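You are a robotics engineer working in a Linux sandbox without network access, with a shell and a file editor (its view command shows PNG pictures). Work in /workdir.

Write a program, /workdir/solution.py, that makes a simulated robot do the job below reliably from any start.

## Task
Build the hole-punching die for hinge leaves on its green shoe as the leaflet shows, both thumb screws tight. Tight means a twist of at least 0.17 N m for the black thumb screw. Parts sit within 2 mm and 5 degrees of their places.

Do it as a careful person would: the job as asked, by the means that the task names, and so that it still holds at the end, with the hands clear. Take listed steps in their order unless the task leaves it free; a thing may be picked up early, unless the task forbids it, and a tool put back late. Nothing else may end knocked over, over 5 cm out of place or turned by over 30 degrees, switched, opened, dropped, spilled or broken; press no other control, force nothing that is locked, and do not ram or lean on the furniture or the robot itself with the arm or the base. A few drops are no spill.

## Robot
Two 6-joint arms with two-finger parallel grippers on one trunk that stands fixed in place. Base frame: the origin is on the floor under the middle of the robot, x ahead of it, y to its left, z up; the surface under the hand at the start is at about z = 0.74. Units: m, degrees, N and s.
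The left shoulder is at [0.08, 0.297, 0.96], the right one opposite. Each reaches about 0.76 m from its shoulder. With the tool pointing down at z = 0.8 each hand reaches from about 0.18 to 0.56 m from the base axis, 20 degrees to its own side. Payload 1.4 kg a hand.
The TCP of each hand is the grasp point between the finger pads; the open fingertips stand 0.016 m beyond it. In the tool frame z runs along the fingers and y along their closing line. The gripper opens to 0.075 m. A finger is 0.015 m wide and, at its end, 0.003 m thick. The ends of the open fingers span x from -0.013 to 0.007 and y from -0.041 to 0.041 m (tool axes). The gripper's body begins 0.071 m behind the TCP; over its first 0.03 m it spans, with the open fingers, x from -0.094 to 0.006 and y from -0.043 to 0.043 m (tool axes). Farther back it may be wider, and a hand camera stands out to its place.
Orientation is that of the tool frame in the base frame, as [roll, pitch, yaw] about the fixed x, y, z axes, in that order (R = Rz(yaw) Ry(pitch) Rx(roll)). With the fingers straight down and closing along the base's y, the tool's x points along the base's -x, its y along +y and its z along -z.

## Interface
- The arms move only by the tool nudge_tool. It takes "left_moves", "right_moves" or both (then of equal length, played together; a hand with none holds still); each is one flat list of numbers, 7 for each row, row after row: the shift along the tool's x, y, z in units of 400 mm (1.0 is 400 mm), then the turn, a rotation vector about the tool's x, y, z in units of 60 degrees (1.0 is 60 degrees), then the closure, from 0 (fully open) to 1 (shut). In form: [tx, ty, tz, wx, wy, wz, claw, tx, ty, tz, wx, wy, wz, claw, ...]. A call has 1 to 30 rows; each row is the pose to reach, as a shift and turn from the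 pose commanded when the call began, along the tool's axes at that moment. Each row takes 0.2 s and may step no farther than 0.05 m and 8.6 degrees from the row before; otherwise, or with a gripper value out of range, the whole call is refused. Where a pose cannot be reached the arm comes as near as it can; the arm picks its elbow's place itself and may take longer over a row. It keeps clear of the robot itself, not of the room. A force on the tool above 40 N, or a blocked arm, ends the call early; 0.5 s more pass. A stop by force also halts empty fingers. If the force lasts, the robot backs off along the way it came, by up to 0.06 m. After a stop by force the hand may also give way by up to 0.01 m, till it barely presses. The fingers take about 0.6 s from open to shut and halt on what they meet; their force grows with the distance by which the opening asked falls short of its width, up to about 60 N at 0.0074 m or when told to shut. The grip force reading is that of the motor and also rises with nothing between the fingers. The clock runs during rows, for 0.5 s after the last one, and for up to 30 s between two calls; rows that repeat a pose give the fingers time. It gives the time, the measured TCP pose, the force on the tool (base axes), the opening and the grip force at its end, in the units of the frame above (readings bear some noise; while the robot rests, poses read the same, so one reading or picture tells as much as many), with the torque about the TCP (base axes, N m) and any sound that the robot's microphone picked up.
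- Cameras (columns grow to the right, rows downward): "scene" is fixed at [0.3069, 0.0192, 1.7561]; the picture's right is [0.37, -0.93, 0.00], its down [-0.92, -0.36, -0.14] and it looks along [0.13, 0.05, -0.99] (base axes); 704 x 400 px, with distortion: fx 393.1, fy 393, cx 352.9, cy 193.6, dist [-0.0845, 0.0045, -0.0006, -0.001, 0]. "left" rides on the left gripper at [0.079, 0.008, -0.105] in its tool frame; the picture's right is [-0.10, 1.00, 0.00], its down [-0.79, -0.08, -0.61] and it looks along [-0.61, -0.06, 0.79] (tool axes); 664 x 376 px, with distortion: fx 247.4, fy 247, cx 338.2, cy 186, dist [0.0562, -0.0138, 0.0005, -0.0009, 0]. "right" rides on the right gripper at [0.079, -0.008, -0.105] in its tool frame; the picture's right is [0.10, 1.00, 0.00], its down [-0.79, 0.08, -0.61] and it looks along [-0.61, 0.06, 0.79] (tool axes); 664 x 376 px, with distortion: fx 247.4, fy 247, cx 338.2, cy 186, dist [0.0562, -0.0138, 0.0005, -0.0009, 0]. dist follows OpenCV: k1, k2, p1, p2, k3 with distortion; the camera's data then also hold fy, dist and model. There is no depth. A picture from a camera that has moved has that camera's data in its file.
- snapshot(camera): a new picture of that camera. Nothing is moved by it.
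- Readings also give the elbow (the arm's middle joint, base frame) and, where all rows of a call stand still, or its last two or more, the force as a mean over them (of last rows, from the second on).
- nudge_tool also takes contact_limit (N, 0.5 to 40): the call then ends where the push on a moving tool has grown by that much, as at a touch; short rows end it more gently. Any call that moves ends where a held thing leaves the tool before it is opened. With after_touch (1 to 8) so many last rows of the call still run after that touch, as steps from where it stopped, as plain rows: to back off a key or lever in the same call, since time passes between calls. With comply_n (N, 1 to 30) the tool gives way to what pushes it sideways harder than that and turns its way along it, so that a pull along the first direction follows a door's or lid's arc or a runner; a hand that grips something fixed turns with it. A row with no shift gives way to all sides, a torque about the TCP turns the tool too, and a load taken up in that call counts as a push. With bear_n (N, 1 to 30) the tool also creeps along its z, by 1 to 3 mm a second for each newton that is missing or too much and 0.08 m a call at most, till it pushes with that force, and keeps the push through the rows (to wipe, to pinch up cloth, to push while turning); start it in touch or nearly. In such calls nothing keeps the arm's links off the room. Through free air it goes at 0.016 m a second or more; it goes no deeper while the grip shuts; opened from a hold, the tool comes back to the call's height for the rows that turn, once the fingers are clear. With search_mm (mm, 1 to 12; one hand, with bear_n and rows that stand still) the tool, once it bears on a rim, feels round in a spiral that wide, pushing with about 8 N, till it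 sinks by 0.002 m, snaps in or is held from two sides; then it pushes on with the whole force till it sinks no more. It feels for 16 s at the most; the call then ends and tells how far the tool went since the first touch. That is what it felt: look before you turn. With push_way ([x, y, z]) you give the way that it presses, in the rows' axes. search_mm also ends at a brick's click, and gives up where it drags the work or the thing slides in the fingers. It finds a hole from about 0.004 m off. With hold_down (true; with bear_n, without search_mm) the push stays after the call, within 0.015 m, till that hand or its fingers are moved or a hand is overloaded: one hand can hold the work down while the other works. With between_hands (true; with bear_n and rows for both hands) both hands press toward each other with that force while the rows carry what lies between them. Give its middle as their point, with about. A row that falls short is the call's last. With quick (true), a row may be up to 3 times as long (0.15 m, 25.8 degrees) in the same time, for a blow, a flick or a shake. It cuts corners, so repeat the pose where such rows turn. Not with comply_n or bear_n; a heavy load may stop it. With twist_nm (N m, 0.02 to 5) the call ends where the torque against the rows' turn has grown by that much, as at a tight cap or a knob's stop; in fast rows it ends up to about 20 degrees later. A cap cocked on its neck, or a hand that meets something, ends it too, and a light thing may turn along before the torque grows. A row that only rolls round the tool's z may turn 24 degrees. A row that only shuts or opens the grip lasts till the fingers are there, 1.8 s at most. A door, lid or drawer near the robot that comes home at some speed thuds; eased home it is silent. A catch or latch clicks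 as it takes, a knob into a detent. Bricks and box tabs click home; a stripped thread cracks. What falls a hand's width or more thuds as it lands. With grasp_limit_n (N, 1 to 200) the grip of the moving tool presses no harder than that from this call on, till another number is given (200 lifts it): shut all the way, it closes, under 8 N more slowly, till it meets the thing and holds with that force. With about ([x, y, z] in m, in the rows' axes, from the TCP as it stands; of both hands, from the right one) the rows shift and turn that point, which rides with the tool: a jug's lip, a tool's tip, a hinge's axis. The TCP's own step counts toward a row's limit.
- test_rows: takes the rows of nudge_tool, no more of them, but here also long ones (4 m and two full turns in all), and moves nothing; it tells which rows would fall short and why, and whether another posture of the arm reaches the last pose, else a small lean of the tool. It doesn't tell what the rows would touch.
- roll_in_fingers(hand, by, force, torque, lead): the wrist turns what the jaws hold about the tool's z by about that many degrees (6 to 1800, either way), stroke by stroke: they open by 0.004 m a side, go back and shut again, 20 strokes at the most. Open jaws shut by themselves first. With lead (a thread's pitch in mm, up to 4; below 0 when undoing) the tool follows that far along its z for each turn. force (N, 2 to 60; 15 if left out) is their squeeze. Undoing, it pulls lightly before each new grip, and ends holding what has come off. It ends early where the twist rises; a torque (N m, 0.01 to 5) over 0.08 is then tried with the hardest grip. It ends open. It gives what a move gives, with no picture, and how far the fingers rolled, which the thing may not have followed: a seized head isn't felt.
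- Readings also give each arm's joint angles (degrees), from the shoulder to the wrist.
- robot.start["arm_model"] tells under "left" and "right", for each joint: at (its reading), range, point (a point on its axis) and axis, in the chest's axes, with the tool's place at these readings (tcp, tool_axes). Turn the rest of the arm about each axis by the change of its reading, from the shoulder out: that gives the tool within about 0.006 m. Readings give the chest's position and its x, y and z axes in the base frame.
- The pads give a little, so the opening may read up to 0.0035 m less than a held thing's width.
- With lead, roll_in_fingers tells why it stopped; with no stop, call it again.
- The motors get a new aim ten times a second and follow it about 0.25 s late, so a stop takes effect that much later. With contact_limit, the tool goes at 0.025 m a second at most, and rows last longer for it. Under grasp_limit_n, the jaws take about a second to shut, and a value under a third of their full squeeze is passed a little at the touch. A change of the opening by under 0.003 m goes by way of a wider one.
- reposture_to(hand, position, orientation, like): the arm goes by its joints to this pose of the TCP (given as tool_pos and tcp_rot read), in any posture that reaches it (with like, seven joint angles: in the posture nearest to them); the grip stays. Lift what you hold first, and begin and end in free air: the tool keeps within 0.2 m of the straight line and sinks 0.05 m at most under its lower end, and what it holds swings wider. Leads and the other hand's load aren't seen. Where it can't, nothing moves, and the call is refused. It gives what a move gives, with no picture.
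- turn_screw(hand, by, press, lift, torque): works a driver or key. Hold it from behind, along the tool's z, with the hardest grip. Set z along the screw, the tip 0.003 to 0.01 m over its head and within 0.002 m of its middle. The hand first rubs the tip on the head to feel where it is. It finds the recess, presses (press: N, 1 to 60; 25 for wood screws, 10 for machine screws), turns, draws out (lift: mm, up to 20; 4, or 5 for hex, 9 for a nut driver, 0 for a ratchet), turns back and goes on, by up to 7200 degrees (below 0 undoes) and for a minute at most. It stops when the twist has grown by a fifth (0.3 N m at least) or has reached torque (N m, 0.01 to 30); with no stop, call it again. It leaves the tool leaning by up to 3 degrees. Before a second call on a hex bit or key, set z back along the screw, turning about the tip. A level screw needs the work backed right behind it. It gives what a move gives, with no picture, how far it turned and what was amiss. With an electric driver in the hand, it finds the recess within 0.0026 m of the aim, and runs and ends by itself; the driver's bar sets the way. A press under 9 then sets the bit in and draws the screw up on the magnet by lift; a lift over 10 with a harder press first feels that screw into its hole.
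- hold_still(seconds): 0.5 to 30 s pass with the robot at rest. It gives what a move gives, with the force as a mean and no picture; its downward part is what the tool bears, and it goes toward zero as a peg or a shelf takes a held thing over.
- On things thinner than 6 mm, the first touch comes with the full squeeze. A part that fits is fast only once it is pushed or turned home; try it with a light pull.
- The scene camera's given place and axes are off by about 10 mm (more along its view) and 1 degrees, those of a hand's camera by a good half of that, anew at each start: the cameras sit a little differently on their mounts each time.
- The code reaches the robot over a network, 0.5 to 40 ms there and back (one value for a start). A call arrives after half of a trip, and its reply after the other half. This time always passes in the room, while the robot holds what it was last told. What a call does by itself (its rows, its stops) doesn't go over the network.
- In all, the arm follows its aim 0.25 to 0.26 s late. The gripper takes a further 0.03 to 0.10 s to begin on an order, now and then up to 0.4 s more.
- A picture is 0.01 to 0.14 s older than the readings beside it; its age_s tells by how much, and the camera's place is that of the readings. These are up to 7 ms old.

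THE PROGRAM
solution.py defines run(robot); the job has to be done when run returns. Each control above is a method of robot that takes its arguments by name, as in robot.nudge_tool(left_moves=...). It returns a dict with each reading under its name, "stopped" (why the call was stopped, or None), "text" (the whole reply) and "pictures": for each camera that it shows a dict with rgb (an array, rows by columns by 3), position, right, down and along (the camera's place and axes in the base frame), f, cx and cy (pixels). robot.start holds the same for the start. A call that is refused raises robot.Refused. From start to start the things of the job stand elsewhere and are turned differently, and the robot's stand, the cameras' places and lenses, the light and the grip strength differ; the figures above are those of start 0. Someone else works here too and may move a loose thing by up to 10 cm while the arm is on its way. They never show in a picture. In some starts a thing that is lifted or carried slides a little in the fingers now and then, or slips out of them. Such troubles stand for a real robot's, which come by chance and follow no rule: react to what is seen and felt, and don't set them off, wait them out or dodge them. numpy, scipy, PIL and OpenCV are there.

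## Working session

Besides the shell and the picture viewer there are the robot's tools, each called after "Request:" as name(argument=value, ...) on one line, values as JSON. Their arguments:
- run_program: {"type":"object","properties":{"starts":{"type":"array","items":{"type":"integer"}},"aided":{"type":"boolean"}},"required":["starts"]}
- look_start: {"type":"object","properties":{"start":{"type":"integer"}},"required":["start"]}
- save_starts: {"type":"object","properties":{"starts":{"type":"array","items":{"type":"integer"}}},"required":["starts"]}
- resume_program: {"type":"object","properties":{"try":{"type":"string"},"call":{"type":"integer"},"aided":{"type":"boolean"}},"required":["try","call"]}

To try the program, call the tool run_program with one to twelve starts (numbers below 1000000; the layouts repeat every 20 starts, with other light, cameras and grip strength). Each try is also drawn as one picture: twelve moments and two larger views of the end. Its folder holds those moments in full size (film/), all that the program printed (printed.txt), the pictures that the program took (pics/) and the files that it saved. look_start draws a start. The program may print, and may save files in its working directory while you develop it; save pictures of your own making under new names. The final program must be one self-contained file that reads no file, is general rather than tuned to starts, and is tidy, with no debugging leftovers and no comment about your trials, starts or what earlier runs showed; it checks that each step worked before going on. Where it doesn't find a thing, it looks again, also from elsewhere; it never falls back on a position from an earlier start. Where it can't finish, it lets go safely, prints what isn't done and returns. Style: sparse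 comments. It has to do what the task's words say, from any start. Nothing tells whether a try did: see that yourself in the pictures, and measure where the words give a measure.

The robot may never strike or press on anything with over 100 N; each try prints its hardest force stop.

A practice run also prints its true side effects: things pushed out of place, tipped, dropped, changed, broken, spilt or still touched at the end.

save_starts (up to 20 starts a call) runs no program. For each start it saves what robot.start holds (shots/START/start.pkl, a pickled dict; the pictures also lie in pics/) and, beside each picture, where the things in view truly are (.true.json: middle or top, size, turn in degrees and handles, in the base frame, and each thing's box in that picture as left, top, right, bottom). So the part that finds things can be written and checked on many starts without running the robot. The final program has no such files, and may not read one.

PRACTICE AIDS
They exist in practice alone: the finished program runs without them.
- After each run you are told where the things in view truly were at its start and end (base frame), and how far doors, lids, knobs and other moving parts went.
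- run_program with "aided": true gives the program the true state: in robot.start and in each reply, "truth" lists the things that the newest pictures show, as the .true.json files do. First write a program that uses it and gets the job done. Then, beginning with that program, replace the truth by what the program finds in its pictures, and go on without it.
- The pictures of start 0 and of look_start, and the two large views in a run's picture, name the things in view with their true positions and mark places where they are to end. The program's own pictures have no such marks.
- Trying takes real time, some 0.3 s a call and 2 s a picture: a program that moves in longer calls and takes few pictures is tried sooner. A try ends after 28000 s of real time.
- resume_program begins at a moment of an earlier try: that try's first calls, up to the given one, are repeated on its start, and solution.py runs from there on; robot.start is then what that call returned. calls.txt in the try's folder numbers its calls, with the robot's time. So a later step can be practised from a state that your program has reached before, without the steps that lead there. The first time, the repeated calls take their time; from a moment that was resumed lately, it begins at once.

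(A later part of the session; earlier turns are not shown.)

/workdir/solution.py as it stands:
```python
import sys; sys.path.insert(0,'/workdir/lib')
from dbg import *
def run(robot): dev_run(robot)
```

```bash
cd /workdir; ls; wc -l src/*.py; cat lib/dbg.py; cat lib/build.py; cat lib/final.py; ls runs | tail -5; ls runs/027*/ | head -30
```

```text
lib
pics
resume.txt
runs
shots
solution.py
src
start0
w
   364 src/a_geo.py
   354 src/b_see.py
   312 src/c_arm.py
   253 src/d_find.py
   255 src/e_plan.py
   759 src/f_job.py
  2297 total
import os; os.environ['OMP_NUM_THREADS']='1'; os.environ['OPENBLAS_NUM_THREADS']='1'
import pickle,time,numpy as np,cv2,build
cv2.setNumThreads(1)
M=build.load()
from main import *
np.set_printoptions(precision=3,suppress=True,linewidth=170)
NAMES={'guide pillar':'pillar','dowel':'dowel','red die spring':'spring','black die plate':'die plate','gold die bush':'bush','hole punch':'punch','silver punch plate':'punch plate','blue top plate':'top plate','black thumb screw':'screw'}
def grid(ims,n,name='/workdir/w/a.png',s=1):
    ims=[np.ascontiguousarray(i) for i in ims]
    ims=[np.dstack([i]*3) if i.ndim==2 else i for i in ims]
    h=max(i.shape[0] for i in ims); w=max(i.shape[1] for i in ims)
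    ims=[np.pad(i,((0,h-i.shape[0]),(0,w-i.shape[1]),(0,0))) for i in ims]
    while len(ims)%n: ims.append(np.zeros_like(ims[0]))
    g=np.vstack([np.hstack(ims[i:i+n]) for i in range(0,len(ims),n)])
    if s!=1: g=cv2.resize(g,None,fx=s,fy=s,interpolation=cv2.INTER_CUBIC if s>1 else cv2.INTER_AREA)
    cv2.imwrite(name,g[...,::-1])
def overlay(v,s=2,at=None,half=(80,60),dots=True,gain=1):
    im=cv2.resize(np.clip(v.rgb*float(gain),0,255).astype(np.uint8),None,fx=s,fy=s,interpolation=cv2.INTER_CUBIC)
    for o in getattr(v,'outlines',[]) if dots else []:
        v0=(v.p,v.R); 
        for u in (o.uv+o.shift@o.twist+.5)*s-.5: cv2.circle(im,(int(u[0]*16),int(u[1]*16)),10,(255,0,255) if o.fit>.2 else (255,255,0),-1,cv2.LINE_AA,4)
    if at is not None:
        u=(v.project(at) if len(at)==3 else np.array(at)); u=np.clip(u,half,v.size-half).astype(int)
        im=im[(u[1]-half[1])*s:(u[1]+half[1])*s,(u[0]-half[0])*s:(u[0]+half[0])*s]
    return im
class Log:
    def __init__(s,robot):
        s.r=robot; s.log=[('start',{},robot.start)]; s.start=robot.start; s.Refused=robot.Refused; s.truth=robot.start.get('truth')
    def __getattr__(s,n):
        if n.startswith('__'): raise AttributeError(n)
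        def f(**k):
            r=getattr(s.r,n)(**k); s.log.append((n,k,r)); s.truth=r.get('truth') or s.truth; return r
        return f
    def note(s,**k): s.log.append(('note',k,{}))
    def save(s): pickle.dump(s.log,open('log.pkl','wb'))
def seed(world,truth):
    pil=min([t['centre'] for t in truth if t['name']=='guide pillar'],key=lambda c:c[1]); sh=np.array([pil[0]-.03,pil[1]-.295,.762])
    shoe=world.add('shoe',sh,EYE,.01,.01)
    world.add('rack',sh+[-.02,.28,0],EYE,3,.3); world.add('tray',sh+[-.055,-.26,-.004],EYE,4,.3)
    for t in truth:
        k=NAMES.get(t['name'])
        if not k or t['tilt']>3: continue
        R=yawed(t['yaw']+90) if 'plate' in k else EYE
        world.add(k,np.array(t['centre'])-UP*SHAPES[k].height/2,R,.5,[.2,.2,.6] if t['tilt']==0 else 2)
    return shoe
import hashlib,traceback
Log.__getstate__=lambda s:{}
def key(r): return hashlib.md5(repr((round(r['t'],1),r['left_joint angles'],r['right_joint angles'])).encode()).hexdigest()[:10]
def checkpoint(robot,obj,label=''):
    r=robot.hold_still(seconds=.5); n=sum(x[0] not in('note','start') for x in robot.log)+getattr(robot,'base',0)
    pickle.dump((n,obj),open(f'ck_{n}.pkl','wb')); print(f'[checkpoint {label}: call {n} t={r["t"]} cpu={time.process_time():.0f}]')
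def restore(robot):
    robot.base=0
    if robot.start['t']==0: return None
    f='/workdir/runs/%s/ck_%s.pkl'%tuple(open('/workdir/resume.txt').read().split())
    robot.base,obj=pickle.load(open(f,'rb')); w=obj if isinstance(obj,World) else obj.world
    for a in w.arms: a.robot=robot; q=a.state.q; a.read(robot.start); print('resume diff',a.state.q-q)
    if hasattr(obj,'robot'): obj.robot=robot
    for b in w.bodies: b.shape=SHAPES[b.kind]
    return obj
def keep(robot,v,tag=''):
    robot.note(view=dict(tag=tag,rgb=v.rgb,p=v.p,R=v.R,focal=v.focal,centre=v.centre,dist=v.dist,side=v.arm.name,tool=v.arm.tool(v.state)[:2],
        bodies=[(b.kind,)+b.pose()[:2] for b in v.arm.world.bodies],dots=[(o.body.kind,o.fit,o.uv+o.shift@o.twist) for o in getattr(v,'outlines',[])]))
def kept(run):
    out=[]
    for n,k,r in pickle.load(open(f'/workdir/runs/{run}/log.pkl','rb')):
        if n=='note' and 'view' in k:
            v=View.__new__(View); v.__dict__.update(k['view']); v.size=np.array(v.rgb.shape[1::-1]); v.cache={}; out.append(v)
    return out
def show(v,s=2,at=None,half=(80,60),dots=True,gain=1):
    im=cv2.resize(np.clip(v.rgb*float(gain),0,255).astype(np.uint8),None,fx=s,fy=s,interpolation=cv2.INTER_CUBIC)
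    for k,f,uv in v.dots if dots else []:
        for u in (uv+.5)*s-.5: cv2.circle(im,(int(u[0]*16),int(u[1]*16)),9,(255,0,255) if f>.2 else (255,255,0),-1,cv2.LINE_AA,4)
    if at is not None:
        u=(v.project(np.array(at)) if len(at)==3 else np.array(at)); u=np.clip(u,half,v.size-half).astype(int)
        im=np.ascontiguousarray(im[(u[1]-half[1])*s:(u[1]+half[1])*s,(u[0]-half[0])*s:(u[0]+half[0])*s])
    cv2.putText(im,v.tag,(3,14),0,.45,(255,255,0),1,cv2.LINE_AA)
    return im

class Quiet:
    """send prints to out.txt so that the tool reply stays short"""
    def __enter__(s):
        import sys; s.old=sys.stdout; sys.stdout=open('out.txt','w',buffering=1)
    def __exit__(s,*a):
        import sys; sys.stdout.close(); sys.stdout=s.old

def replay_survey(run):
    log=pickle.load(open(f'/workdir/runs/{run}/log.pkl','rb'))
    class Rb: start=log[0][2]
    w=World(); A={n:Arm(Rb,w,n) for n in ('left','right')}; V={n:[] for n in A}
    for n,k,r in log[1:]:
        if n=='nudge_tool':
            for s in A:
                if s+'_moves' in k: A[s].read(r)
        if n=='snapshot' and k['camera'] in A and len(V[k['camera']])<6: V[k['camera']].append(View(r['pictures'][k['camera']],A[k['camera']]))
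    T={}
    for n,k,r in log:
        for t in r.get('truth') or []: T[t['name'],tuple(np.round(t['centre'],2))]=t
    return w,V,list(T.values())
def dev(*a): pass
M.dev=dev

STATE={'robot':None,'last':''}
def fmt(x):
    if isinstance(x,Body):
        return inhand(x) if x.holder else '%s %s lean %.1f'%(x.kind,x.p.round(4),lean(x.R[:,2]))
    if isinstance(x,np.ndarray): return np.array2string(x,precision=3 if abs(x).max()<1 and abs(x).max()>.3 and len(x)==3 and x[2]>.7 else 1,floatmode='fixed',sign=' ')
    if isinstance(x,(float,np.floating)): return '%.2f'%x
    if isinstance(x,list): return '['+' '.join(map(fmt,x))+']'
    return str(x)
def inhand(b):
    P=b.world.P[b.slot,b.slot]; return 'foot %s axis %s sd %s'%((b.p*1000).round(1),np.degrees(np.arctan2(-b.R[:2,2],-b.R[2,2])).round(1),np.sqrt(np.diag(P))[:3].round(4)*1000)
def now(robot): return next(r['t'] for n,k,r in robot.log[::-1] if 't' in r)
def dev(what,*a):
    robot=STATE['robot']
    if robot is None: return
    if what=='print':
        STATE['last']=' '.join(map(fmt,a)); print('%4.0f'%now(robot),STATE['last'])
    elif what=='views':
        for v in a[0]: keep(robot,v,'%d %s t%.0f'%(sum(n=='note' and 'view' in k for n,k,r in robot.log),v.arm.name[0],now(robot)))
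        if a[1]: dev('print','   look',[v.shares.get(a[1],-1.) for v in a[0]],a[1])
    elif what=='checkpoint': checkpoint(robot,*a)
    else: robot.note(**{what:a})
M.dev=dev
def slim(r): return {k:v for k,v in r.items() if k!='pictures'}
Log.save=lambda s: pickle.dump([(n,k,slim(r)) for n,k,r in s.log],open('log.pkl','wb'))
def dev_run(robot,after=None):
    robot=Log(robot); STATE['robot']=robot
    with Quiet():
        try:
            job=restore(robot) or Job(robot)
            (after or Job.build)(job)
        except Exception: traceback.print_exc(file=sys.stdout)
        print('END t=%.0f cpu=%.0f'%(now(robot),time.process_time()))
    robot.save()
import sys
def dev_run(robot):
    robot=Log(robot); STATE['robot']=robot; t0=time.time()
    with Quiet():
        try: M.run(robot)
        except Exception: traceback.print_exc(file=sys.stdout)
        print('END t=%.0f cpu=%.0f real=%.0f'%(now(robot),time.process_time(),time.time()-t0))
    robot.save()
def checkpoint(robot,obj,label=''):
    n=sum(x[0] not in('note','start') for x in robot.log)
    pickle.dump((n,obj),open(f'ck_{n}.pkl','wb')); print(f'[checkpoint {label}: call {n} t={now(robot)} cpu={time.process_time():.0f}]')

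NUM={}
class Cap(BaseException): pass
class Log:
    def __init__(s,robot):
        s.r=robot; s.log=[('start',{},slim(robot.start))]; s.start=robot.start; s.Refused=robot.Refused; s.truth=robot.start.get('truth'); s.n=0; s.cap=CAP
    def __getattr__(s,n):
        if n.startswith('__'): raise AttributeError(n)
        def f(**k):
            r=getattr(s.r,n)(**k); s.n+=1; s.log.append((n,k,slim(r))); s.truth=r.get('truth') or s.truth
            for c,p in (r.get('pictures') or {}).items(): NUM[id(p['rgb'])]=s.n
            if r.get('t',0)>s.cap: s.cap=1e9; raise Cap()
            return r
        return f
    def note(s,**k): s.log.append(('note',k,{}))
    def save(s): pickle.dump(s.log,open('log.pkl','wb'))
    def __getstate__(s): return {}
CAP=2600
def keep(robot,v,tag=''):
    robot.note(view=dict(tag=tag,call=NUM.get(id(v.rgb)),p=v.p,R=v.R,focal=v.focal,centre=v.centre,dist=v.dist,side=v.arm.name,tool=v.arm.tool(v.state)[:2],
        bodies=[(b.kind,)+b.pose()[:2] for b in v.arm.world.bodies],dots=[(o.body.kind,o.fit,(o.uv+o.shift@o.twist).astype(np.float32)) for o in getattr(v,'outlines',[])]))
class Kept(View):
    @property
    def rgb(s): return s.__dict__['rgb'] if 'rgb' in s.__dict__ else cv2.imread('/workdir/runs/%s/pics/%03d_%s.png'%(s.run,s.call,s.side))[...,::-1].copy()
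def kept(run):
    out=[]
    for n,k,r in pickle.load(open(f'/workdir/runs/{run}/log.pkl','rb')):
        if n=='note' and 'view' in k:
            v=Kept.__new__(Kept); v.__dict__.update(k['view']); v.run=run; v.size=np.array([664,376]); v.cache={}; out.append(v)
    return out
def checkpoint(robot,obj,label=''):
    g,obj.grasps=obj.grasps,None
    pickle.dump((robot.n,obj),open(f'ck_{robot.n}.pkl','wb')); obj.grasps=g; print(f'[checkpoint {label}: call {robot.n} t={now(robot)} cpu={time.process_time():.0f}]')
def verdict(robot,first):
    pil=min([t['centre'] for t in first if t['name']=='guide pillar'],key=lambda c:c[1]); sh=np.array([pil[0]-.03,pil[1]-.295,.762]); o=[]
    for t in robot.snapshot(camera='scene').get('truth') or []:
        k=NAMES.get(t['name'],t['name']); c=(np.array(t['centre'])-sh)/MM
        st=[s for s in STEPS if s[0]==k]
        if st: c-=[0,min(st[0][1],key=lambda y:abs(y-c[1])),(51 if k=='screw' else st[0][2])+SHAPES[k].height/2/MM]
        o.append('%s(%.0f,%.0f,%.0f%s)'%(k[:2]+'P'*('plate' in k),*c,',t%d'%t['tilt'] if t['tilt']>1 else ''))
    print('TRUTH',' '.join(o).replace('-0','0'))
def dev_run(robot,main=None):
    import resource
    robot=Log(robot); STATE['robot']=robot; t0=time.time(); first=robot.truth
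    with Quiet():
        try: (main or M.run)(robot)
        except Cap: print('Stopped: CAP')
        except Exception: traceback.print_exc(file=sys.stdout)
        if first: verdict(robot,first)
        print('END t=%.0f cpu=%.0f real=%.0f mem=%.0f'%(now(robot),time.process_time(),time.time()-t0,resource.getrusage(0).ru_maxrss/1e3))
    robot.save()
import glob,os
def text(): return ''.join(open(f).read() for f in sorted(glob.glob('/workdir/src/[a-z]_*.py')))
def load():
    import types,sys
    m=types.ModuleType('main'); sys.modules['main']=m
    for f in sorted(glob.glob('/workdir/src/[a-z]_*.py')): exec(compile(open(f).read(),f,'exec'),m.__dict__)
    return m
import sys; sys.path.insert(0,'/workdir/lib'); import build,re
t=''.join(l for l in build.text().splitlines(True) if not l.rstrip().endswith('# DEV'))
assert 'dev(' not in t; compile(t,'solution.py','exec'); open('/workdir/w/final.py','w').write(t); print(len(t.splitlines()),'lines')
026_start5
026_start7
027_start4
027_start5
027_start7
runs/027_start4/:
calls.txt
film
film.png
out.txt
pics
printed.txt
solution.py

runs/027_start5/:
calls.txt
film
film.png
out.txt
pics
printed.txt
solution.py

runs/027_start7/:
calls.txt
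film
film.png
out.txt
pics
printed.txt
solution.py
```

```bash
cd /workdir; cat src/c_arm.py
```

```text
# ---------------------------------------------------------------- arms

OFFSET, SAG, PLAY, GAIN, DRIFT, BASE, MOUNT = (slice(6 * i, 6 * i + 6) for i in range(7))
DRIFT_SIGMA = np.array([.05, .05, .07, .1, .1, .1])
STIFFNESS = np.array([80, 80, 80, 10, 10, 10.]) * DEG
HAND_SOLIDS = [Solid(corners((-94, 8), (-48, 48), (-69, -150))), Solid(corners((66, 100), (-26, 26), (-95, -126))),
               Solid(corners((8, 70), (-16, 16), (-103, -121)))]
FULL_OPENING = .075
GRIP = 45
# A joint trails its command by friction, friction under load, an offset and sag under load.
LEAD = np.array([[.42, 0, 0, 0], [.9, .06, -.1, 0], [.7, .04, -.2, 0], [.8, 0, -.1, 0], [.7, 0, 0, 0], [.62, 0, 0, 0]])
LEAD_SIGMA = np.array([[.1, 0, .05, 0], [.3, .04, .2, .04], [.2, .05, .2, .05], [.2, .1, .2, .2], [.15, .1, .1, .2], [.15, .1, .1, .2]])
LEAD_SCATTER = np.array([.06, .25, .2, .15, .15, .15])


class Trouble(Exception):
    pass


class State:
    """What the motors of one arm read."""

    def __init__(self, q, lag, opening, force):
        self.q, self.lag, self.opening, self.force = q, lag, opening, force


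class Arm:
    def __init__(self, robot, world, name):
        self.robot, self.world, self.name = robot, world, name
        self.side = 1 if name == 'left' else -1
        self.errors = np.zeros(42)
        self.errors[SAG] = [.05, .03, .03, .4, .4, .3]
        self.errors[PLAY] = [.14, .04, .02, .04, .1, .08]
        sigma = np.r_[[1, 1, 1.3, 1.8, 1.5, 1.5], [.02, .06, .15, .3, .3, .2], [.03, .03, .03, .04, .04, .04],
                      [.006] * 6, DRIFT_SIGMA, [.003] * 3, [.003] * 3, [.004] * 3, [.007] * 3]
        self.slot = world.add_states(np.diag(sigma ** 2))
        world.arms.append(self)
        along = unit(np.array([-.6094, -.0597 * self.side, .7906]))
        down = unit(cross(along, np.array([-.0975 * self.side, .9952, 0])))
        self.mount = np.array([.079, .0076 * self.side, -.1045]), np.c_[cross(down, along), down, along]
        self.lead = LEAD.copy()
        self.lead_covariance = [np.diag(sigma ** 2) for sigma in LEAD_SIGMA]
        self.trim = np.zeros(3)
        self.adrift = True
        self.held = None
        self.claw = 0.
        self.state = None
        self.read(robot.start)
        self.command = self.state.q.copy()

    # What is known about the pose

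    def read(self, reply, force=np.zeros(3), via=None):
        q = np.delete(reply[self.name + '_joint angles'], 2)
        p, R, points, axes = forward(self.side, q)
        read_R = Rotation.from_euler('xyz', reply[self.name + '_tcp_rot'], degrees=True).as_matrix()
        weight = 1 / np.array([1e-4] * 3 + [1e-3] * 3)
        J = jacobian(p, points, axes) * weight[:, None]
        miss = np.r_[reply[self.name + '_tool_pos'] - p, rotvec(read_R @ R.T)] * weight
        q = q + np.linalg.solve(J.T @ J + np.eye(6) / .04 ** 2, J.T @ miss)
        lag = np.zeros(6) if self.state is None else self.lag_at(q, via)
        if self.state is not None:
            self.wander(q - self.state.q)
        self.state = State(q, lag, reply[self.name + '_grip_width'], force + self.weight())
        self.twist = reply[self.name + '_torque'][2]
        self.felt = np.array(reply.get(self.name + '_mean force', reply[self.name + '_wrist_force']))  # DEV

    def weight(self):
        return -9.8 * UP * (self.held.shape.mass if self.held else 0)

    def lag_at(self, q, via):
        """Where each joint stands in its backlash, from -1 to 1, once it has gone to q, last turning back at via."""
        lag, before = self.state.lag, self.state.q
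        for after in (q,) if via is None else (via, q):
            lag, before = np.clip(lag + (after - before) / np.maximum(self.errors[PLAY], .03), -1, 1), after
        return lag

    def wander(self, step):
        """Lets the part of the joint errors that follows no rule change with the way gone."""
        if abs(step).max() < .01:
            return
        kept = np.exp(-norm(step) / 25 - .02)
        k = slice(self.slot.start + DRIFT.start, self.slot.start + DRIFT.stop)
        P = self.world.P
        P[k] *= kept
        P[:, k] *= kept
        P[k, k] += np.diag(DRIFT_SIGMA ** 2 * (1 - kept ** 2))
        self.errors[DRIFT] *= kept

    def correct(self, change):
        self.errors += change[self.slot]

    def error_terms(self, state):
        p, R, points, axes = forward(self.side, state.q)
        torque = gravity_torque(R, points, axes) + (cross(p - points, state.force) * axes).sum(1)
        return np.array([np.ones(6), torque, -state.lag, state.q - [0, 60, 80, 20, 90, 0], np.ones(6)])

    def joint_errors(self, terms):
        return (self.errors[:DRIFT.stop].reshape(5, 6) * terms).sum(0)

    def base(self):
        R = rot(self.errors[BASE][3:])
        return self.errors[BASE][:3] + self.shoulder - R @ self.shoulder, R

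    @property
    def shoulder(self):
        return np.array([.06, .3 * self.side, .96])

    def tool(self, state=None):
        """True pose of the tool, and its twist for a change of the filter's state."""
        state = state or self.state
        if not hasattr(state, 'terms'):
            state.terms = self.error_terms(state)
        p, R, points, axes = forward(self.side, state.q + self.joint_errors(state.terms))
        A = np.zeros((6, len(self.world.P)))
        own = A[:, self.slot]
        own[:, :DRIFT.stop] = np.tile(jacobian(p, points, axes), 5) * state.terms.ravel()
        own[:, BASE] = lever(p - self.shoulder)
        shift, turn = self.base()
        return turn @ p + shift, turn @ R, A

    def camera_in_tool(self):
        return self.mount[0] + self.errors[MOUNT][:3], rot(self.errors[MOUNT][3:]) @ self.mount[1]

    def camera(self, state=None):
        p, R, A = self.tool(state)
        cp, cR = self.camera_in_tool()
        A = lever(R @ cp) @ A
        A[:, self.slot][:, MOUNT] = twice(R)
        return p + R @ cp, R @ cR, A

    def solids(self, state=None, whole=True):
        state = state or self.state
        p, R, _ = self.tool(state)
        fingers = [(solid, p + R[:, 1] * sign * state.opening / 2, R) for sign in (1, -1) for solid in FINGER_SOLIDS[sign]]
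        return fingers + [(solid, p, R) for solid in HAND_SOLIDS if whole]

    def angles(self, p, R):
        """Roughly the readings for a pose or for a stack of poses; nan where it is out of reach."""
        shift, turn = self.base()
        return inverse(self.side, (p - shift) @ turn, turn.T @ R) - self.errors[OFFSET]

    def joints_for(self, p, R, before=None):
        """The readings at which the tool truly has this pose."""
        rough, before = self.angles(p, R), before or self.state
        if np.isnan(rough).any():
            raise Trouble('a pose is out of reach')
        free = rough + self.errors[OFFSET] - self.joint_errors(self.error_terms(State(rough, before.lag, 0, self.weight())))
        lag = np.where(abs(free - before.q) > .03, np.sign(free - before.q), before.lag)
        return State(free + self.errors[PLAY] * (lag - before.lag), lag, before.opening, self.weight())

    def look(self):
        return View(self.robot.snapshot(camera=self.name)['pictures'][self.name], self)

    def calibrate_mount(self, views):
        """Finds how the camera sits on the hand from the fingers' outline in the mean of some pictures."""
        view = views[-1]
        mean = View({'rgb': np.mean([v.rgb for v in views], 0).astype(np.uint8), 'f': view.focal[0], 'fy': view.focal[1],
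                     'cx': view.centre[0], 'cy': view.centre[1], 'dist': view.dist}, self)
        mean.state = view.state
        lines = []
        for sign in (1, -1):
            V = (FINGER_OUTLINE + [0, view.state.opening / MM / 2, 0]) * [1, sign, 1]
            lines += [segment(V[i], V[i + 1], 2.5) for i in (0, 1, 2, 4, 5, 6)]
        lines = np.vstack(lines) * MM
        for _ in range(3):
            mean.locate()
            outline = Outline(mean, None, self.tool(view.state), lines, np.zeros(len(lines), bool))
            outline.prepare()
            change, learnt = self.world.align([outline])
            self.world.correct(change)
        self.world.P -= (learnt + learnt.T) / 2

    # Motion

    def moves(self, rows):
        p0, R0 = forward(self.side, self.command)[:2]
        poses = [forward(self.side, q)[:2] for q in rows]
        return {self.name + '_moves': [float(x) for p, R in poses
                                       for x in (*(R0.T @ (p - p0) / .4), *(rotvec(R0.T @ R) / DEG / 60), self.claw)]}

    def send(self, commands, force=np.zeros(3), via=None, **options):
        """Plays joint commands as rows, cut into steps that the tool accepts."""
        rows, before = [], self.command
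        last = forward(self.side, before)[:2]
        for q in commands:
            p, R = forward(self.side, q)[:2]
            count = int(max(norm(p - last[0]) / .045, norm(rotvec(last[1].T @ R)) / DEG / 7.8)) + 1
            rows += [before + (q - before) * (k + 1) / count for k in range(count)]
            before, last = q, (p, R)
        for i in range(0, len(rows), 30):
            reply = self.robot.nudge_tool(**self.moves(rows[i:i + 30]), **options)
            self.command = rows[i:i + 30][-1]
            self.read(reply, force, via if i + 30 >= len(rows) else None)
            if reply['stopped'] or 'out of reach' in reply['text']:
                self.command, self.adrift = self.rest(self.state.q), True
                raise Trouble(reply['stopped'] or 'the arm fell short')
        return reply

    def reposture(self, q):
        """Goes to joint readings by an absolute order, after which the commanded pose is known again."""
        p, R = forward(self.side, q)[:2]
        orientation = Rotation.from_matrix(R).as_euler('xyz', degrees=True)
        self.read(self.robot.reposture_to(hand=self.name, position=p.tolist(), orientation=orientation.tolist(),
                                          like=np.insert(q, 2, 0).tolist()))
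        self.command, self.adrift = q, False

    def allows(self, path):
        """Whether the robot's own body leaves room for these joint readings."""
        try:
            return "robot's body" not in self.robot.test_rows(**self.moves(path))['text']
        except self.robot.Refused:
            return True

    def give(self, q, force):
        """By how much the joints yield to a force on the tool."""
        p, _, points, axes = forward(self.side, q)
        return (cross(p - points, force) * axes).sum(1) / STIFFNESS

    def lead_terms(self, q, way):
        _, R, points, axes = forward(self.side, q)
        torque = gravity_torque(R, points, axes)
        return np.c_[way, way * abs(torque), np.ones(6), torque]

    def rest(self, q, way=np.zeros(6)):
        """The command under which the joints come to q, going this way against their friction."""
        return q + (self.lead_terms(q, way) * self.lead).sum(1) - self.give(q, self.weight())

    def learn_lead(self, command, stretch):
        q, way = self.state.q, np.sign(stretch)
        terms, miss = self.lead_terms(q, way), command - self.rest(q, way)
        for j in np.flatnonzero((abs(stretch) > 1) & (abs(miss) < 1.5)):
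            spread = self.lead_covariance[j] @ terms[j]
            gain = spread / (terms[j] @ spread + LEAD_SCATTER[j] ** 2)
            self.lead[j] += gain * miss[j]
            self.lead_covariance[j] -= np.outer(gain, spread)

    def learn_trim(self, miss):
        """Takes in by how much (shift and yaw) a landing fell short of its aim."""
        most = np.array([2.5 * MM, 2.5 * MM, 1.2 * DEG])
        self.trim = np.clip(self.trim + .4 * np.clip(miss, -most, most), -1.5 * most, 1.5 * most)

    def leading(self, path, push=0.):
        """Commands that take the joints through a path while the tool pushes down, and each joint's last stretch."""
        commands, stretch, before = [], np.zeros(6), self.state.q
        for q in path:
            step = (q - before) * (abs(q - before) > .03)
            stretch, before = step + stretch * (step * stretch >= 0), before + step
            commands.append(self.rest(q, np.sign(stretch)) - self.give(q, push * UP))
        return commands, stretch

    def turning_point(self, path, stretch):
        return np.where(abs(stretch) > .5, path[-1] - stretch, self.state.q)

    def follow(self, path, hold=3, trim=0.):
        """Goes through joint readings and eases the motors there. Returns by how much the joints fell short."""
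        commands, stretch = self.leading(path)
        commands = [c + trim for c in commands]
        self.send(commands + commands[-1:] * hold + [self.rest(path[-1])], via=self.turning_point(path, stretch))
        if hold >= 2:
            self.learn_lead(commands[-1], stretch)
        return path[-1] - self.state.q

    def line(self, *legs, state=None):
        """Joint readings along straight legs, each given by the true pose at its end and the length of its steps."""
        state = state or self.state
        p0, R0, _ = self.tool(state)
        path = []
        for p, R, step in legs:
            w = rotvec(R0.T @ R)
            count = int(max(norm(p - p0) / step, norm(w) / DEG / 6)) + 1
            for t in (np.arange(count) + 1) / count:
                state = self.joints_for(p0 + (p - p0) * t, R0 @ rot(w * t), state)
                path.append(state.q)
            p0, R0 = p, R
        return path

    def approach(self, p, R):
        """Joint readings that come down on a pose, each joint from the same side every time, so that its friction repeats."""
        tip, _, points, axes = forward(self.side, self.joints_for(p, R).q)
        J = jacobian(tip, points, axes)[:3]
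        step = np.array([.9, 2, 2, 0, 0, 1.8])
        step[3:5] = np.linalg.lstsq(J[:2, 3:5], -J[:2] @ step, rcond=.2)[0]
        step[3:5] = np.copysign(abs(step[3:5]).clip(1, 6), step[3:5])
        q = self.joints_for(p, R, State(self.joints_for(p, R).q - step, -np.sign(step), 0, self.weight())).q
        descent = [np.clip(q - step * t, JOINT_LOW, JOINT_HIGH) for t in (1, 1, *np.linspace(1, 0, 7))]
        return self.line((p + 12 * MM * UP, R, .012)) + descent

    def bear(self, path, push=0.):
        """Goes through joint readings toward something, and stays against it."""
        commands, stretch = self.leading(path, push)
        self.send(commands + commands[-1:] * 2, push * UP, self.turning_point(path, stretch))

    def press(self, more):
        """Pushes down harder by so many N."""
        change = -self.give(self.state.q, more * UP)
        self.send([self.command + change * t for t in (.35, .7, 1, 1, 1)], self.state.force - self.weight() + more * UP)

    def ease(self):
        self.send([(self.command + self.rest(self.state.q)) / 2] + [self.rest(self.state.q)] * 2)

    def spans(self, body):
        return -4 * MM < self.state.opening - body.shape.width < (2 if body.shape.round else 18) * MM

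    def set_opening(self, opening):
        self.claw = float(np.clip(1 - opening / FULL_OPENING, 0, 1))

    def grip(self, opening, force=GRIP):
        self.set_opening(opening)
        self.send([self.command] * 2, grasp_limit_n=force)
```

```bash
cd /workdir; cat src/f_job.py | head -400
```

```text
# ---------------------------------------------------------------- the job

# Kind, its places along the shoe (mm), the height of its foot there (mm), and the kind that guides it in.
STEPS = [('dowel', (46, -46), -17, 'shoe'), ('die plate', (0,), 0, 'dowel'), ('bush', (0, 26, -26), 0, 'die plate'),
         ('pillar', (72, -72), -17, 'shoe'), ('spring', (72, -72), 0, 'pillar'), ('punch plate', (0,), 46, 'pillar'),
         ('punch', (0, 26, -26), 23.3, 'punch plate'), ('top plate', (0,), 56, 'pillar'), ('screw', (46, -46), 56, 'top plate')]
# Poses of the left hand (point, heading, tilt); the right hand's are their mirror images.
PARK = ((.27, .40, .98), 10, 0)
SURVEY = [((.27, .37, .95), 5, -12), ((.46, .38, .93), 0, 0), ((.41, .20, .95), 40, 0), ((.45, .12, .93), -20, 0),
          ((.36, .22, .95), -60, 0), ((.30, .10, .95), -20, -12)]
PATCHES = corners((.66, .27, .47), (.42, .21, 0, -.21, -.42), (TABLE,))
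LIKED_SPOTS = [(.36, 0), (.4, .18), (.4, -.18), (.3, .32), (.3, -.32)]
SEEN = .3
HOP = 10
SCREW_HOME = 51 * MM
TIGHT = .28


def mirrored(arm, pose, shift=0):
    point, heading, tilt = pose
    return (np.array(point) + shift) * [1, arm.side, 1], tool_axes(heading * arm.side, tilt)


def hover_of(body):
    return .02 if body.shape.round else .028


class Place:
    """Where a part can rest: on a point of a base, to which it sinks from the top of its guides."""

    def __init__(self, base, point, turn=EYE, guides=()):
        self.base, self.point, self.turn, self.guides = base, np.array(point), turn, guides

    def home(self):
        return self.base.point(*self.point), self.base.R @ self.turn

    def tops(self):
        p = self.home()[0]
        return np.array([g.point(z=g.shape.height) if g.shape.round else g.point(*self.point[:2], g.shape.height)
                         for g in self.guides] or [p])

    def entry(self):
        tops = self.tops()
        if len(tops) == 2:
            return np.r_[tops[:, :2].mean(0), tops[:, 2].max()], yawed(wrap(bearing(tops[0] - tops[1]) - 90, 180))
        return tops[0], self.home()[1]

    def station(self, body):
        p, R = self.home()
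        return Station(body, p, R, self.entry()[0][2] - p[2] + hover_of(body), False, bool(self.guides))

    def admit(self, body):
        """Counts a part as seated if it is seen to be home."""
        miss = body.p - self.home()[0]
        if norm(miss[:2]) < 3 * MM + .02 * self.point[2] and miss[2] < 2 * MM:
            body.tie(self.base, self.point, [1.2, 1.2, .3 + max(-miss[2] / MM - 2, 0)], 1)
            body.seat = self
        return body.seat is self

    def offset(self, body):
        """Shift and yaw of a part from the entry."""
        (p, R, _), (top, turn) = body.pose(), self.entry()
        return np.r_[(p - top)[:2], wrap(bearing(R[:, 0]) - bearing(turn[:, 0]), 180) * DEG * (not body.shape.round)]


def table_stands(body, turns):
    """Clear spots of the table, well within reach, for a part that is turned in each of these ways."""
    shape, shoe = body.shape, body.world.all('shoe')[0]
    relief = Relief(body.world.lying(but=body))
    spots = corners(np.arange(.26, .6, .02), np.arange(-.36, .37, .02), (TABLE,))
    spine = np.outer(np.linspace(-.5, .5, 9), EYE[1]) * (0 if shape.round else shape.length)
    margin = .025 + (shape.reach if shape.round else shape.width / 2)
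    places = []
    for R in turns:
        free = spots[relief.height(spots[:, None] + spine @ R.T, margin).max(1) < TABLE + MM]
        for k in sorted({norm(free[:, :2] - liked, axis=1).argmin() for liked in LIKED_SPOTS if len(free)}):
            places.append(Place(shoe, (free[k] + shape.resting(R) - shoe.p) @ shoe.R, R))
    return places


def stands_for(body):
    """Places where a part can be put down for a while: on the tray, in the rack or on the table."""
    world, shape = body.world, body.shape
    relief = Relief(world.lying(but=body))
    rack, tray = (world.all(kind)[0] for kind in ('rack', 'tray'))
    if shape.round:
        places = [Place(rack, hole, guides=[rack]) for hole in holes_for(shape)]
        turns = [EYE] if shape.even and shape.radius > shape.height / 5 else []
        if lean(body.pose()[1][:, 2]) > 30 or body.holder:
            turns += list(yawed(np.arange(0, 180 if shape.even else 360, 45)) @ turned(1, shape.lying))
    else:
        places, turns = [Place(tray, (x * MM, 0, 0)) for x in range(-80, 81, 20)], yawed([0, 45, 90, 135])
    free = [s for s in places if relief.height(placed(shape.lines[:, :3], *s.home()), .012).max() < s.base.p[2] + 3 * MM]
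    return free + table_stands(body, turns)


class Hunt:
    """Guesses at how far a hole lies from where it is seen (shift and yaw). Each miss rules some of them out."""

    def __init__(self, random, span):
        self.span = span
        self.guesses = random.normal(size=(300, 3)) * [.7 * MM, .7 * MM, .4 * DEG * (span > 0)]
        self.weights = np.ones(300)
        self.aim = np.zeros(3)

    def distance(self, a, b):
        d = abs(a - b)
        return np.hypot(d[..., 0] + self.span * d[..., 2], d[..., 1])

    def chance(self, offset):
        return np.exp(-(self.distance(offset[..., None, :], self.guesses) / MM) ** 3)

    def missed(self, offset):
        self.weights *= 1 - .8 * self.chance(offset)
        self.aim = self.guesses[(self.chance(self.guesses) @ self.weights).argmax()]


def carrying(body, p, R, like):
    """The tool pose near the orientation like that brings the held body to a pose."""
    if body.shape.round:
        turn = rot(swing(like @ body.R[:, 2], R[:, 2])) @ like
    else:
        turn = R @ yawed(180 * ((like @ body.R)[:, 1] @ R[:, 1] < 0)) @ body.R.T
    return p - turn @ body.p, turn


class Job:
    def __init__(self, robot):
        self.robot, self.world = robot, World()
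        self.arms = [Arm(robot, self.world, name) for name in ('left', 'right')]
        self.grasps = {kind: (Grasps.of_round if SHAPES[kind].round else Grasps.of_plate)(SHAPES[kind]) for kind, *_ in STEPS}
        self.shoe = None
        self.traces = []
        self.setbacks, self.patience = 0, 40

    def other(self, arm):
        return self.arms[arm is self.arms[0]]

    # Going about

    def relief(self, floor=.04):
        return Relief(self.world.lying(), floor=TABLE + floor)

    def regain(self, arm):
        """Lifts an arm whose commanded pose is not known, and gives it a known one."""
        if arm.adrift:
            p, R, _ = arm.tool()
            top = raised(arm, self.relief(), p, R)
            if top[2] > p[2] + .005:
                arm.follow(arm.line((top, R, .015)), 0)
            arm.reposture(arm.rest(arm.state.q))

    def route(self, arm, p, R):
        relief, (p0, R0, _) = self.relief(), arm.tool()
        start, goal = (raised(arm, relief, p0, R0), R0), (raised(arm, relief, p, R), R)
        return arm.line((*start, .02)) + crossing(arm, relief, start, goal) + arm.line((p, R, .02), state=arm.joints_for(*goal))

    def gap(self, arm, path):
        other = self.other(arm)
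        return gap_between(spheres_along(arm, path), spheres_along(other, [other.state.q])).min()

    def travel(self, arm, p, R, onward=()):
        """Takes a hand over the things to a pose, with the other arm out of its way there and onward."""
        self.regain(arm)
        path = self.route(arm, p, R)
        if self.gap(arm, path + list(onward)) < ARM_GAP:
            self.park(self.other(arm))
        arm.follow(path, 2)

    def park(self, arm):
        self.regain(arm)
        arm.follow(self.route(arm, *mirrored(arm, PARK)), 0)

    def rise(self, arm):
        p, R, _ = arm.tool()
        arm.follow(arm.line((raised(arm, self.relief(), p, R), R, .012)), 2)

    def lower(self, arm, p, R):
        """Brings a hand straight down to a pose, anew while it ends too far off."""
        trim = np.zeros(6)
        for slack in np.array([0, 0, .3, .6, 1, 1.5]) * MM:
            trim = trim + .5 * arm.follow(arm.approach(p, R), 2, trim).clip(-.6, .6)
            miss = arm.tool()[0] - p
            dev('print', '   lower', miss / MM)  # DEV
            if norm(miss[:2]) < 2 * MM + slack and -2 * MM - slack < miss[2] < 1.2 * MM + slack:
                return
        self.rise(arm)
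        raise Trouble('the hand does not get down to the part')

    # Seeing

    def look(self, arms, focus=None):
        """Takes in a picture from each of these hands. Returns the best share seen of the focus, which is fitted last."""
        views = [arm.look() for arm in arms]
        for view in views:
            self.world.fit([view], [b for b in self.world.bodies if b is not focus])
        if focus:
            self.world.fit(views, [focus])
        dev('views', views, focus)  # DEV
        return max(view.shares.get(focus, 0) for view in views)

    def sweep(self, shift):
        """Pictures of the whole table from both hands."""
        views = []
        for arm in self.arms:
            own = []
            for pose in SURVEY:
                arm.follow(between([arm.state.q, arm.joints_for(*mirrored(arm, pose, shift)).q], 6.5), 2)
                own.append(arm.look())
            arm.follow(between([arm.state.q, arm.joints_for(*mirrored(arm, PARK)).q], 6.5), 0)
            arm.calibrate_mount(own)
            views += own
        return sorted(views, key=lambda view: -colour_match('shoe', view.image[:int(view.gripper_row):4, ::4]).sum())

    def survey(self):
        for arm in self.arms:
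            arm.reposture(arm.joints_for(*mirrored(arm, PARK)).q)
        for shift in ((0, 0, 0), (-.03, .04, .03), (-.01, -.03, .05)):
            views = self.sweep(np.array(shift))
            if self.find_fixture('shoe', views, np.arange(-30, 31, 6)):
                yaw = bearing(self.world.all('shoe')[0].R[:, 0])
                if all([self.find_fixture(kind, views, yaws) for kind, yaws in
                        (('rack', [yaw]), ('tray', [yaw]), ('leaflet', np.arange(-28, 29, 4)))]):
                    break
        else:
            raise Trouble('the shoe, the rack, the tray and the leaflet are not all to be seen')
        self.shoe = self.world.all('shoe')[0]
        self.find_parts(Search(self.world, views))
        self.seek()

    def find_fixture(self, kind, views, yaws):
        """The shoe, which sets the frame, is first sought in single views, as the arms' errors are not yet known."""
        first = kind == 'shoe'
        for chosen in [[view] for view in views[:3]] if first else [views]:
            found = [] if self.world.all(kind) else Search(self.world, chosen).fixture(kind, yaws)
            dev('print', kind, [f[0] for f in found[:2]])  # DEV
            if found and found[0][0] > .15:
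                p, R = found[0][2:]
                clearness = lambda view: Search(self.world, [view]).edges(kind, p[None], R[None], 4)[0]
                ordered = chosen + [v for v in views if v not in chosen] if first else sorted(views, key=clearness)[::-1]
                self.world.add(kind, p, R, *(([25, 25, .01], [.01, .01, 3]) if first else ([3.5, 3.5, .3], [.3, .3, .5])))
                self.refit(ordered)
        return bool(self.world.all(kind))

    def refit(self, views):
        for view in views:
            view.arm.wander(np.full(6, 10.))
            self.world.fit([view], self.world.bodies)
        for arm in self.arms:
            arm.wander(np.full(6, 10.))

    def missing(self):
        return [kind for kind, places, *_ in STEPS for _ in places[len(self.world.all(kind)):]]

    def find_parts(self, search):
        """Adds the missing parts that a search finds. A faint find is left for a closer look."""
        known = len(self.world.bodies)
        search.parts(self.missing())
        if len(self.world.bodies) > known:
            self.refit(search.views)
        for body in self.world.bodies[known:]:
            share = max(view.shares.get(body, 0) for view in search.views)
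            dev('print', ' found', body, body.score, sorted(view.shares.get(body, 0) for view in search.views)[-3:])  # DEV
            if share > .48:
                self.settle(body)
            elif (share > SEEN or len(search.views) > 4) and not self.world.doubted(body.kind, body.p):
                self.lose(body)
            else:
                self.world.doubt(body)
        dev('views', search.views, None)  # DEV

    def seek(self, kind=None):
        """Looks from nearby for the missing parts, or for one of a kind: where any was lost, then all over the table."""
        patches = list(PATCHES)
        for _ in range(2 * len(PATCHES)):
            if not any(kind in (k, None) for k in self.missing()) or not (self.traces or patches):
                break
            middle, count = (self.traces.pop(0), 4) if self.traces else (patches.pop(0), 2)
            dev('print', 'SEEK', self.missing(), middle)  # DEV
            views = self.peer(middle, count)
            self.world.all('rack')[0].loosen([1, 1, 0], 0)
            self.refit(views)
            self.find_parts(Search(self.world, views, middle, (.14, .15)))
        self.traces.clear()

    def peer(self, target, count):
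        """Pictures of a patch from several sides."""
        options = [(arm, *option) for arm in self.arms for option in zip(*vantages(arm, self.relief(.08), target, 55, .26)[:4])]
        ways = np.array([unit(eye - target) for *_, eye, _ in options])
        cost = np.array([cost + 2 * (1 - in_sight(self.world, eye, target[None] + .02 * UP, [])) if cost < 5 else cost + 2
                         for *_, eye, cost in options])
        views = []
        for _ in range(min(3 * count, len(options))):
            k = cost.argmin()
            arm, p, R = options[k][:3]
            cost += 4 * np.exp(8 * (ways @ ways[k] - 1))
            if len(views) < count and arm.allows([arm.joints_for(p, R).q]):
                self.travel(arm, p, R)
                views.append(arm.look())
        return views

    def settle(self, body):
        """Takes in that a round part stands in the rack, or stands or lies on what is under it."""
        shape = body.shape
        if not shape.round:
            return
        for rack in self.world.all('rack'):
            for hole in holes_for(shape):
                if lean(body.R[:, 2]) < 20 and norm((rack.point(*hole) - body.p) * [1, 1, .3]) < 6 * MM:
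                    body.loosen([.5, .5, 8], .5)
                    return body.tie(rack, hole, [.8, .8, .2], 4)
        middle = body.point(*shape.centre)
        floor = Relief([b for b in self.world.lying() if not b.shape.round], middle, (.02, .02), MM).height(middle)
        for angle in (0, shape.lying, 180):
            height = floor + (turned(1, angle) @ shape.centre + shape.resting(turned(1, angle)))[2]
            if abs(lean(body.R[:, 2]) - angle) < (16 if angle % 180 else 9) and abs(middle[2] - height) < 4 * MM:
                body.loosen([.5, .5, 2], 2)
                body.rest_at(height, angle)

    def watch(self, worker, targets, path):
        """Brings the other hand to where its camera sees the work from the side. Tells whether there is such a place."""
        arm, target = self.other(worker), targets.mean(0)
        self.regain(arm)
        p, R, eyes, cost, centres = vantages(arm, self.relief(), target, 30, .15)
        own, now = worker.camera()[0] - target, arm.camera()
        across = lambda eye: 3 * (unit(eye - target) @ unit(own)) ** 2
        hands = worker.solids(State(path[-1], worker.state.lag, worker.state.opening, np.zeros(3)))
        sight = lambda eye: in_sight(self.world, eye, targets, hands, [worker.held])
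        C = (target - now[0]) @ now[1]
        if (norm(C) < .27 and abs(C[0]) < .8 * C[2] and -.6 < C[1] / C[2] < 0 and across(now[0]) < 1.3
                and self.gap(worker, path) > ARM_GAP and sight(now[0]) > .6 and not self.setbacks):
            return True
        cost = self.shaken(cost + across(eyes) + NO_WAY * (gap_between(centres, spheres_along(worker, path)) < ARM_GAP + .01))
        best = [k for k in np.argsort(cost)[:30] if cost[k] < NO_WAY]
        for k in sorted(best, key=lambda k: cost[k] + 6 * (1 - sight(eyes[k])))[:6]:
            try:
                route = self.route(arm, p[k], R[k])
            except Trouble:
                continue
            if self.gap(arm, route) > ARM_GAP and arm.allows(route[-1:]):
                arm.follow(route, 2)
                return True
        return False

    # Taking

    def take(self, body, arm, grasp):
        """Picks up a part with the tool at the given pose in the part's frame."""
        pose = lambda: (body.point(*grasp[0]), body.R @ grasp[1])
        p, R = pose()
        opening = Station(body, body.p, body.R, 0, True).opening(p, R)
        arm.set_opening(opening)
        self.travel(arm, raised(arm, self.relief(), p, R), R, [arm.joints_for(p, R).q])
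        body.loosen([1.5, 1.5, .1], [.1, .1, 1])
        if self.look([arm], body) < SEEN:
            raise self.lose(body)
        self.lower(arm, *pose())
        self.look([arm], body)
        arm.grip(0, GRIP if body.shape.round else 60)
        dev('print', '   grip', arm.state.opening / MM)  # DEV
        if not arm.spans(body):
            arm.grip(max(opening, arm.state.opening + 6 * MM))
            self.rise(arm)
            raise self.lose(body)
        body.pass_to(arm)
        arm.held, body.misses = body, 0
        body.centre_in_hand()
        self.rise(arm)
        self.sight_load(arm, [arm], 1, 3)

    def lose(self, body):
        self.traces.append(body.point(*body.shape.centre) * [1, 1, 0] + (TABLE + .01) * UP)
        self.world.doubt(body)
        return Trouble(f'the {body.kind} is not where it should be')

    def check_load(self, arm):
        body = arm.held
        if not arm.spans(body):
            body.pass_to(None)
            arm.held = None
            raise self.lose(body)

    # Putting

    def sight_load(self, arm, eyes, shift, turn):
        """Finds how the part lies in the fingers, allowing for more and more of a slide."""
        self.check_load(arm)
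        for scale in (1, 3):
            arm.held.loosen([shift * scale, .1, shift * scale], [.2, turn * scale, .2])
            if self.look(eyes, arm.held) > SEEN + .1:
                return

    def put(self, arm, place):
        """Sets the held part into a place and lets go. Returns the hands that see it."""
        body = arm.held
        for _ in range(2):
            like = self.attitude(arm, place)
            top, turn = place.entry()
```

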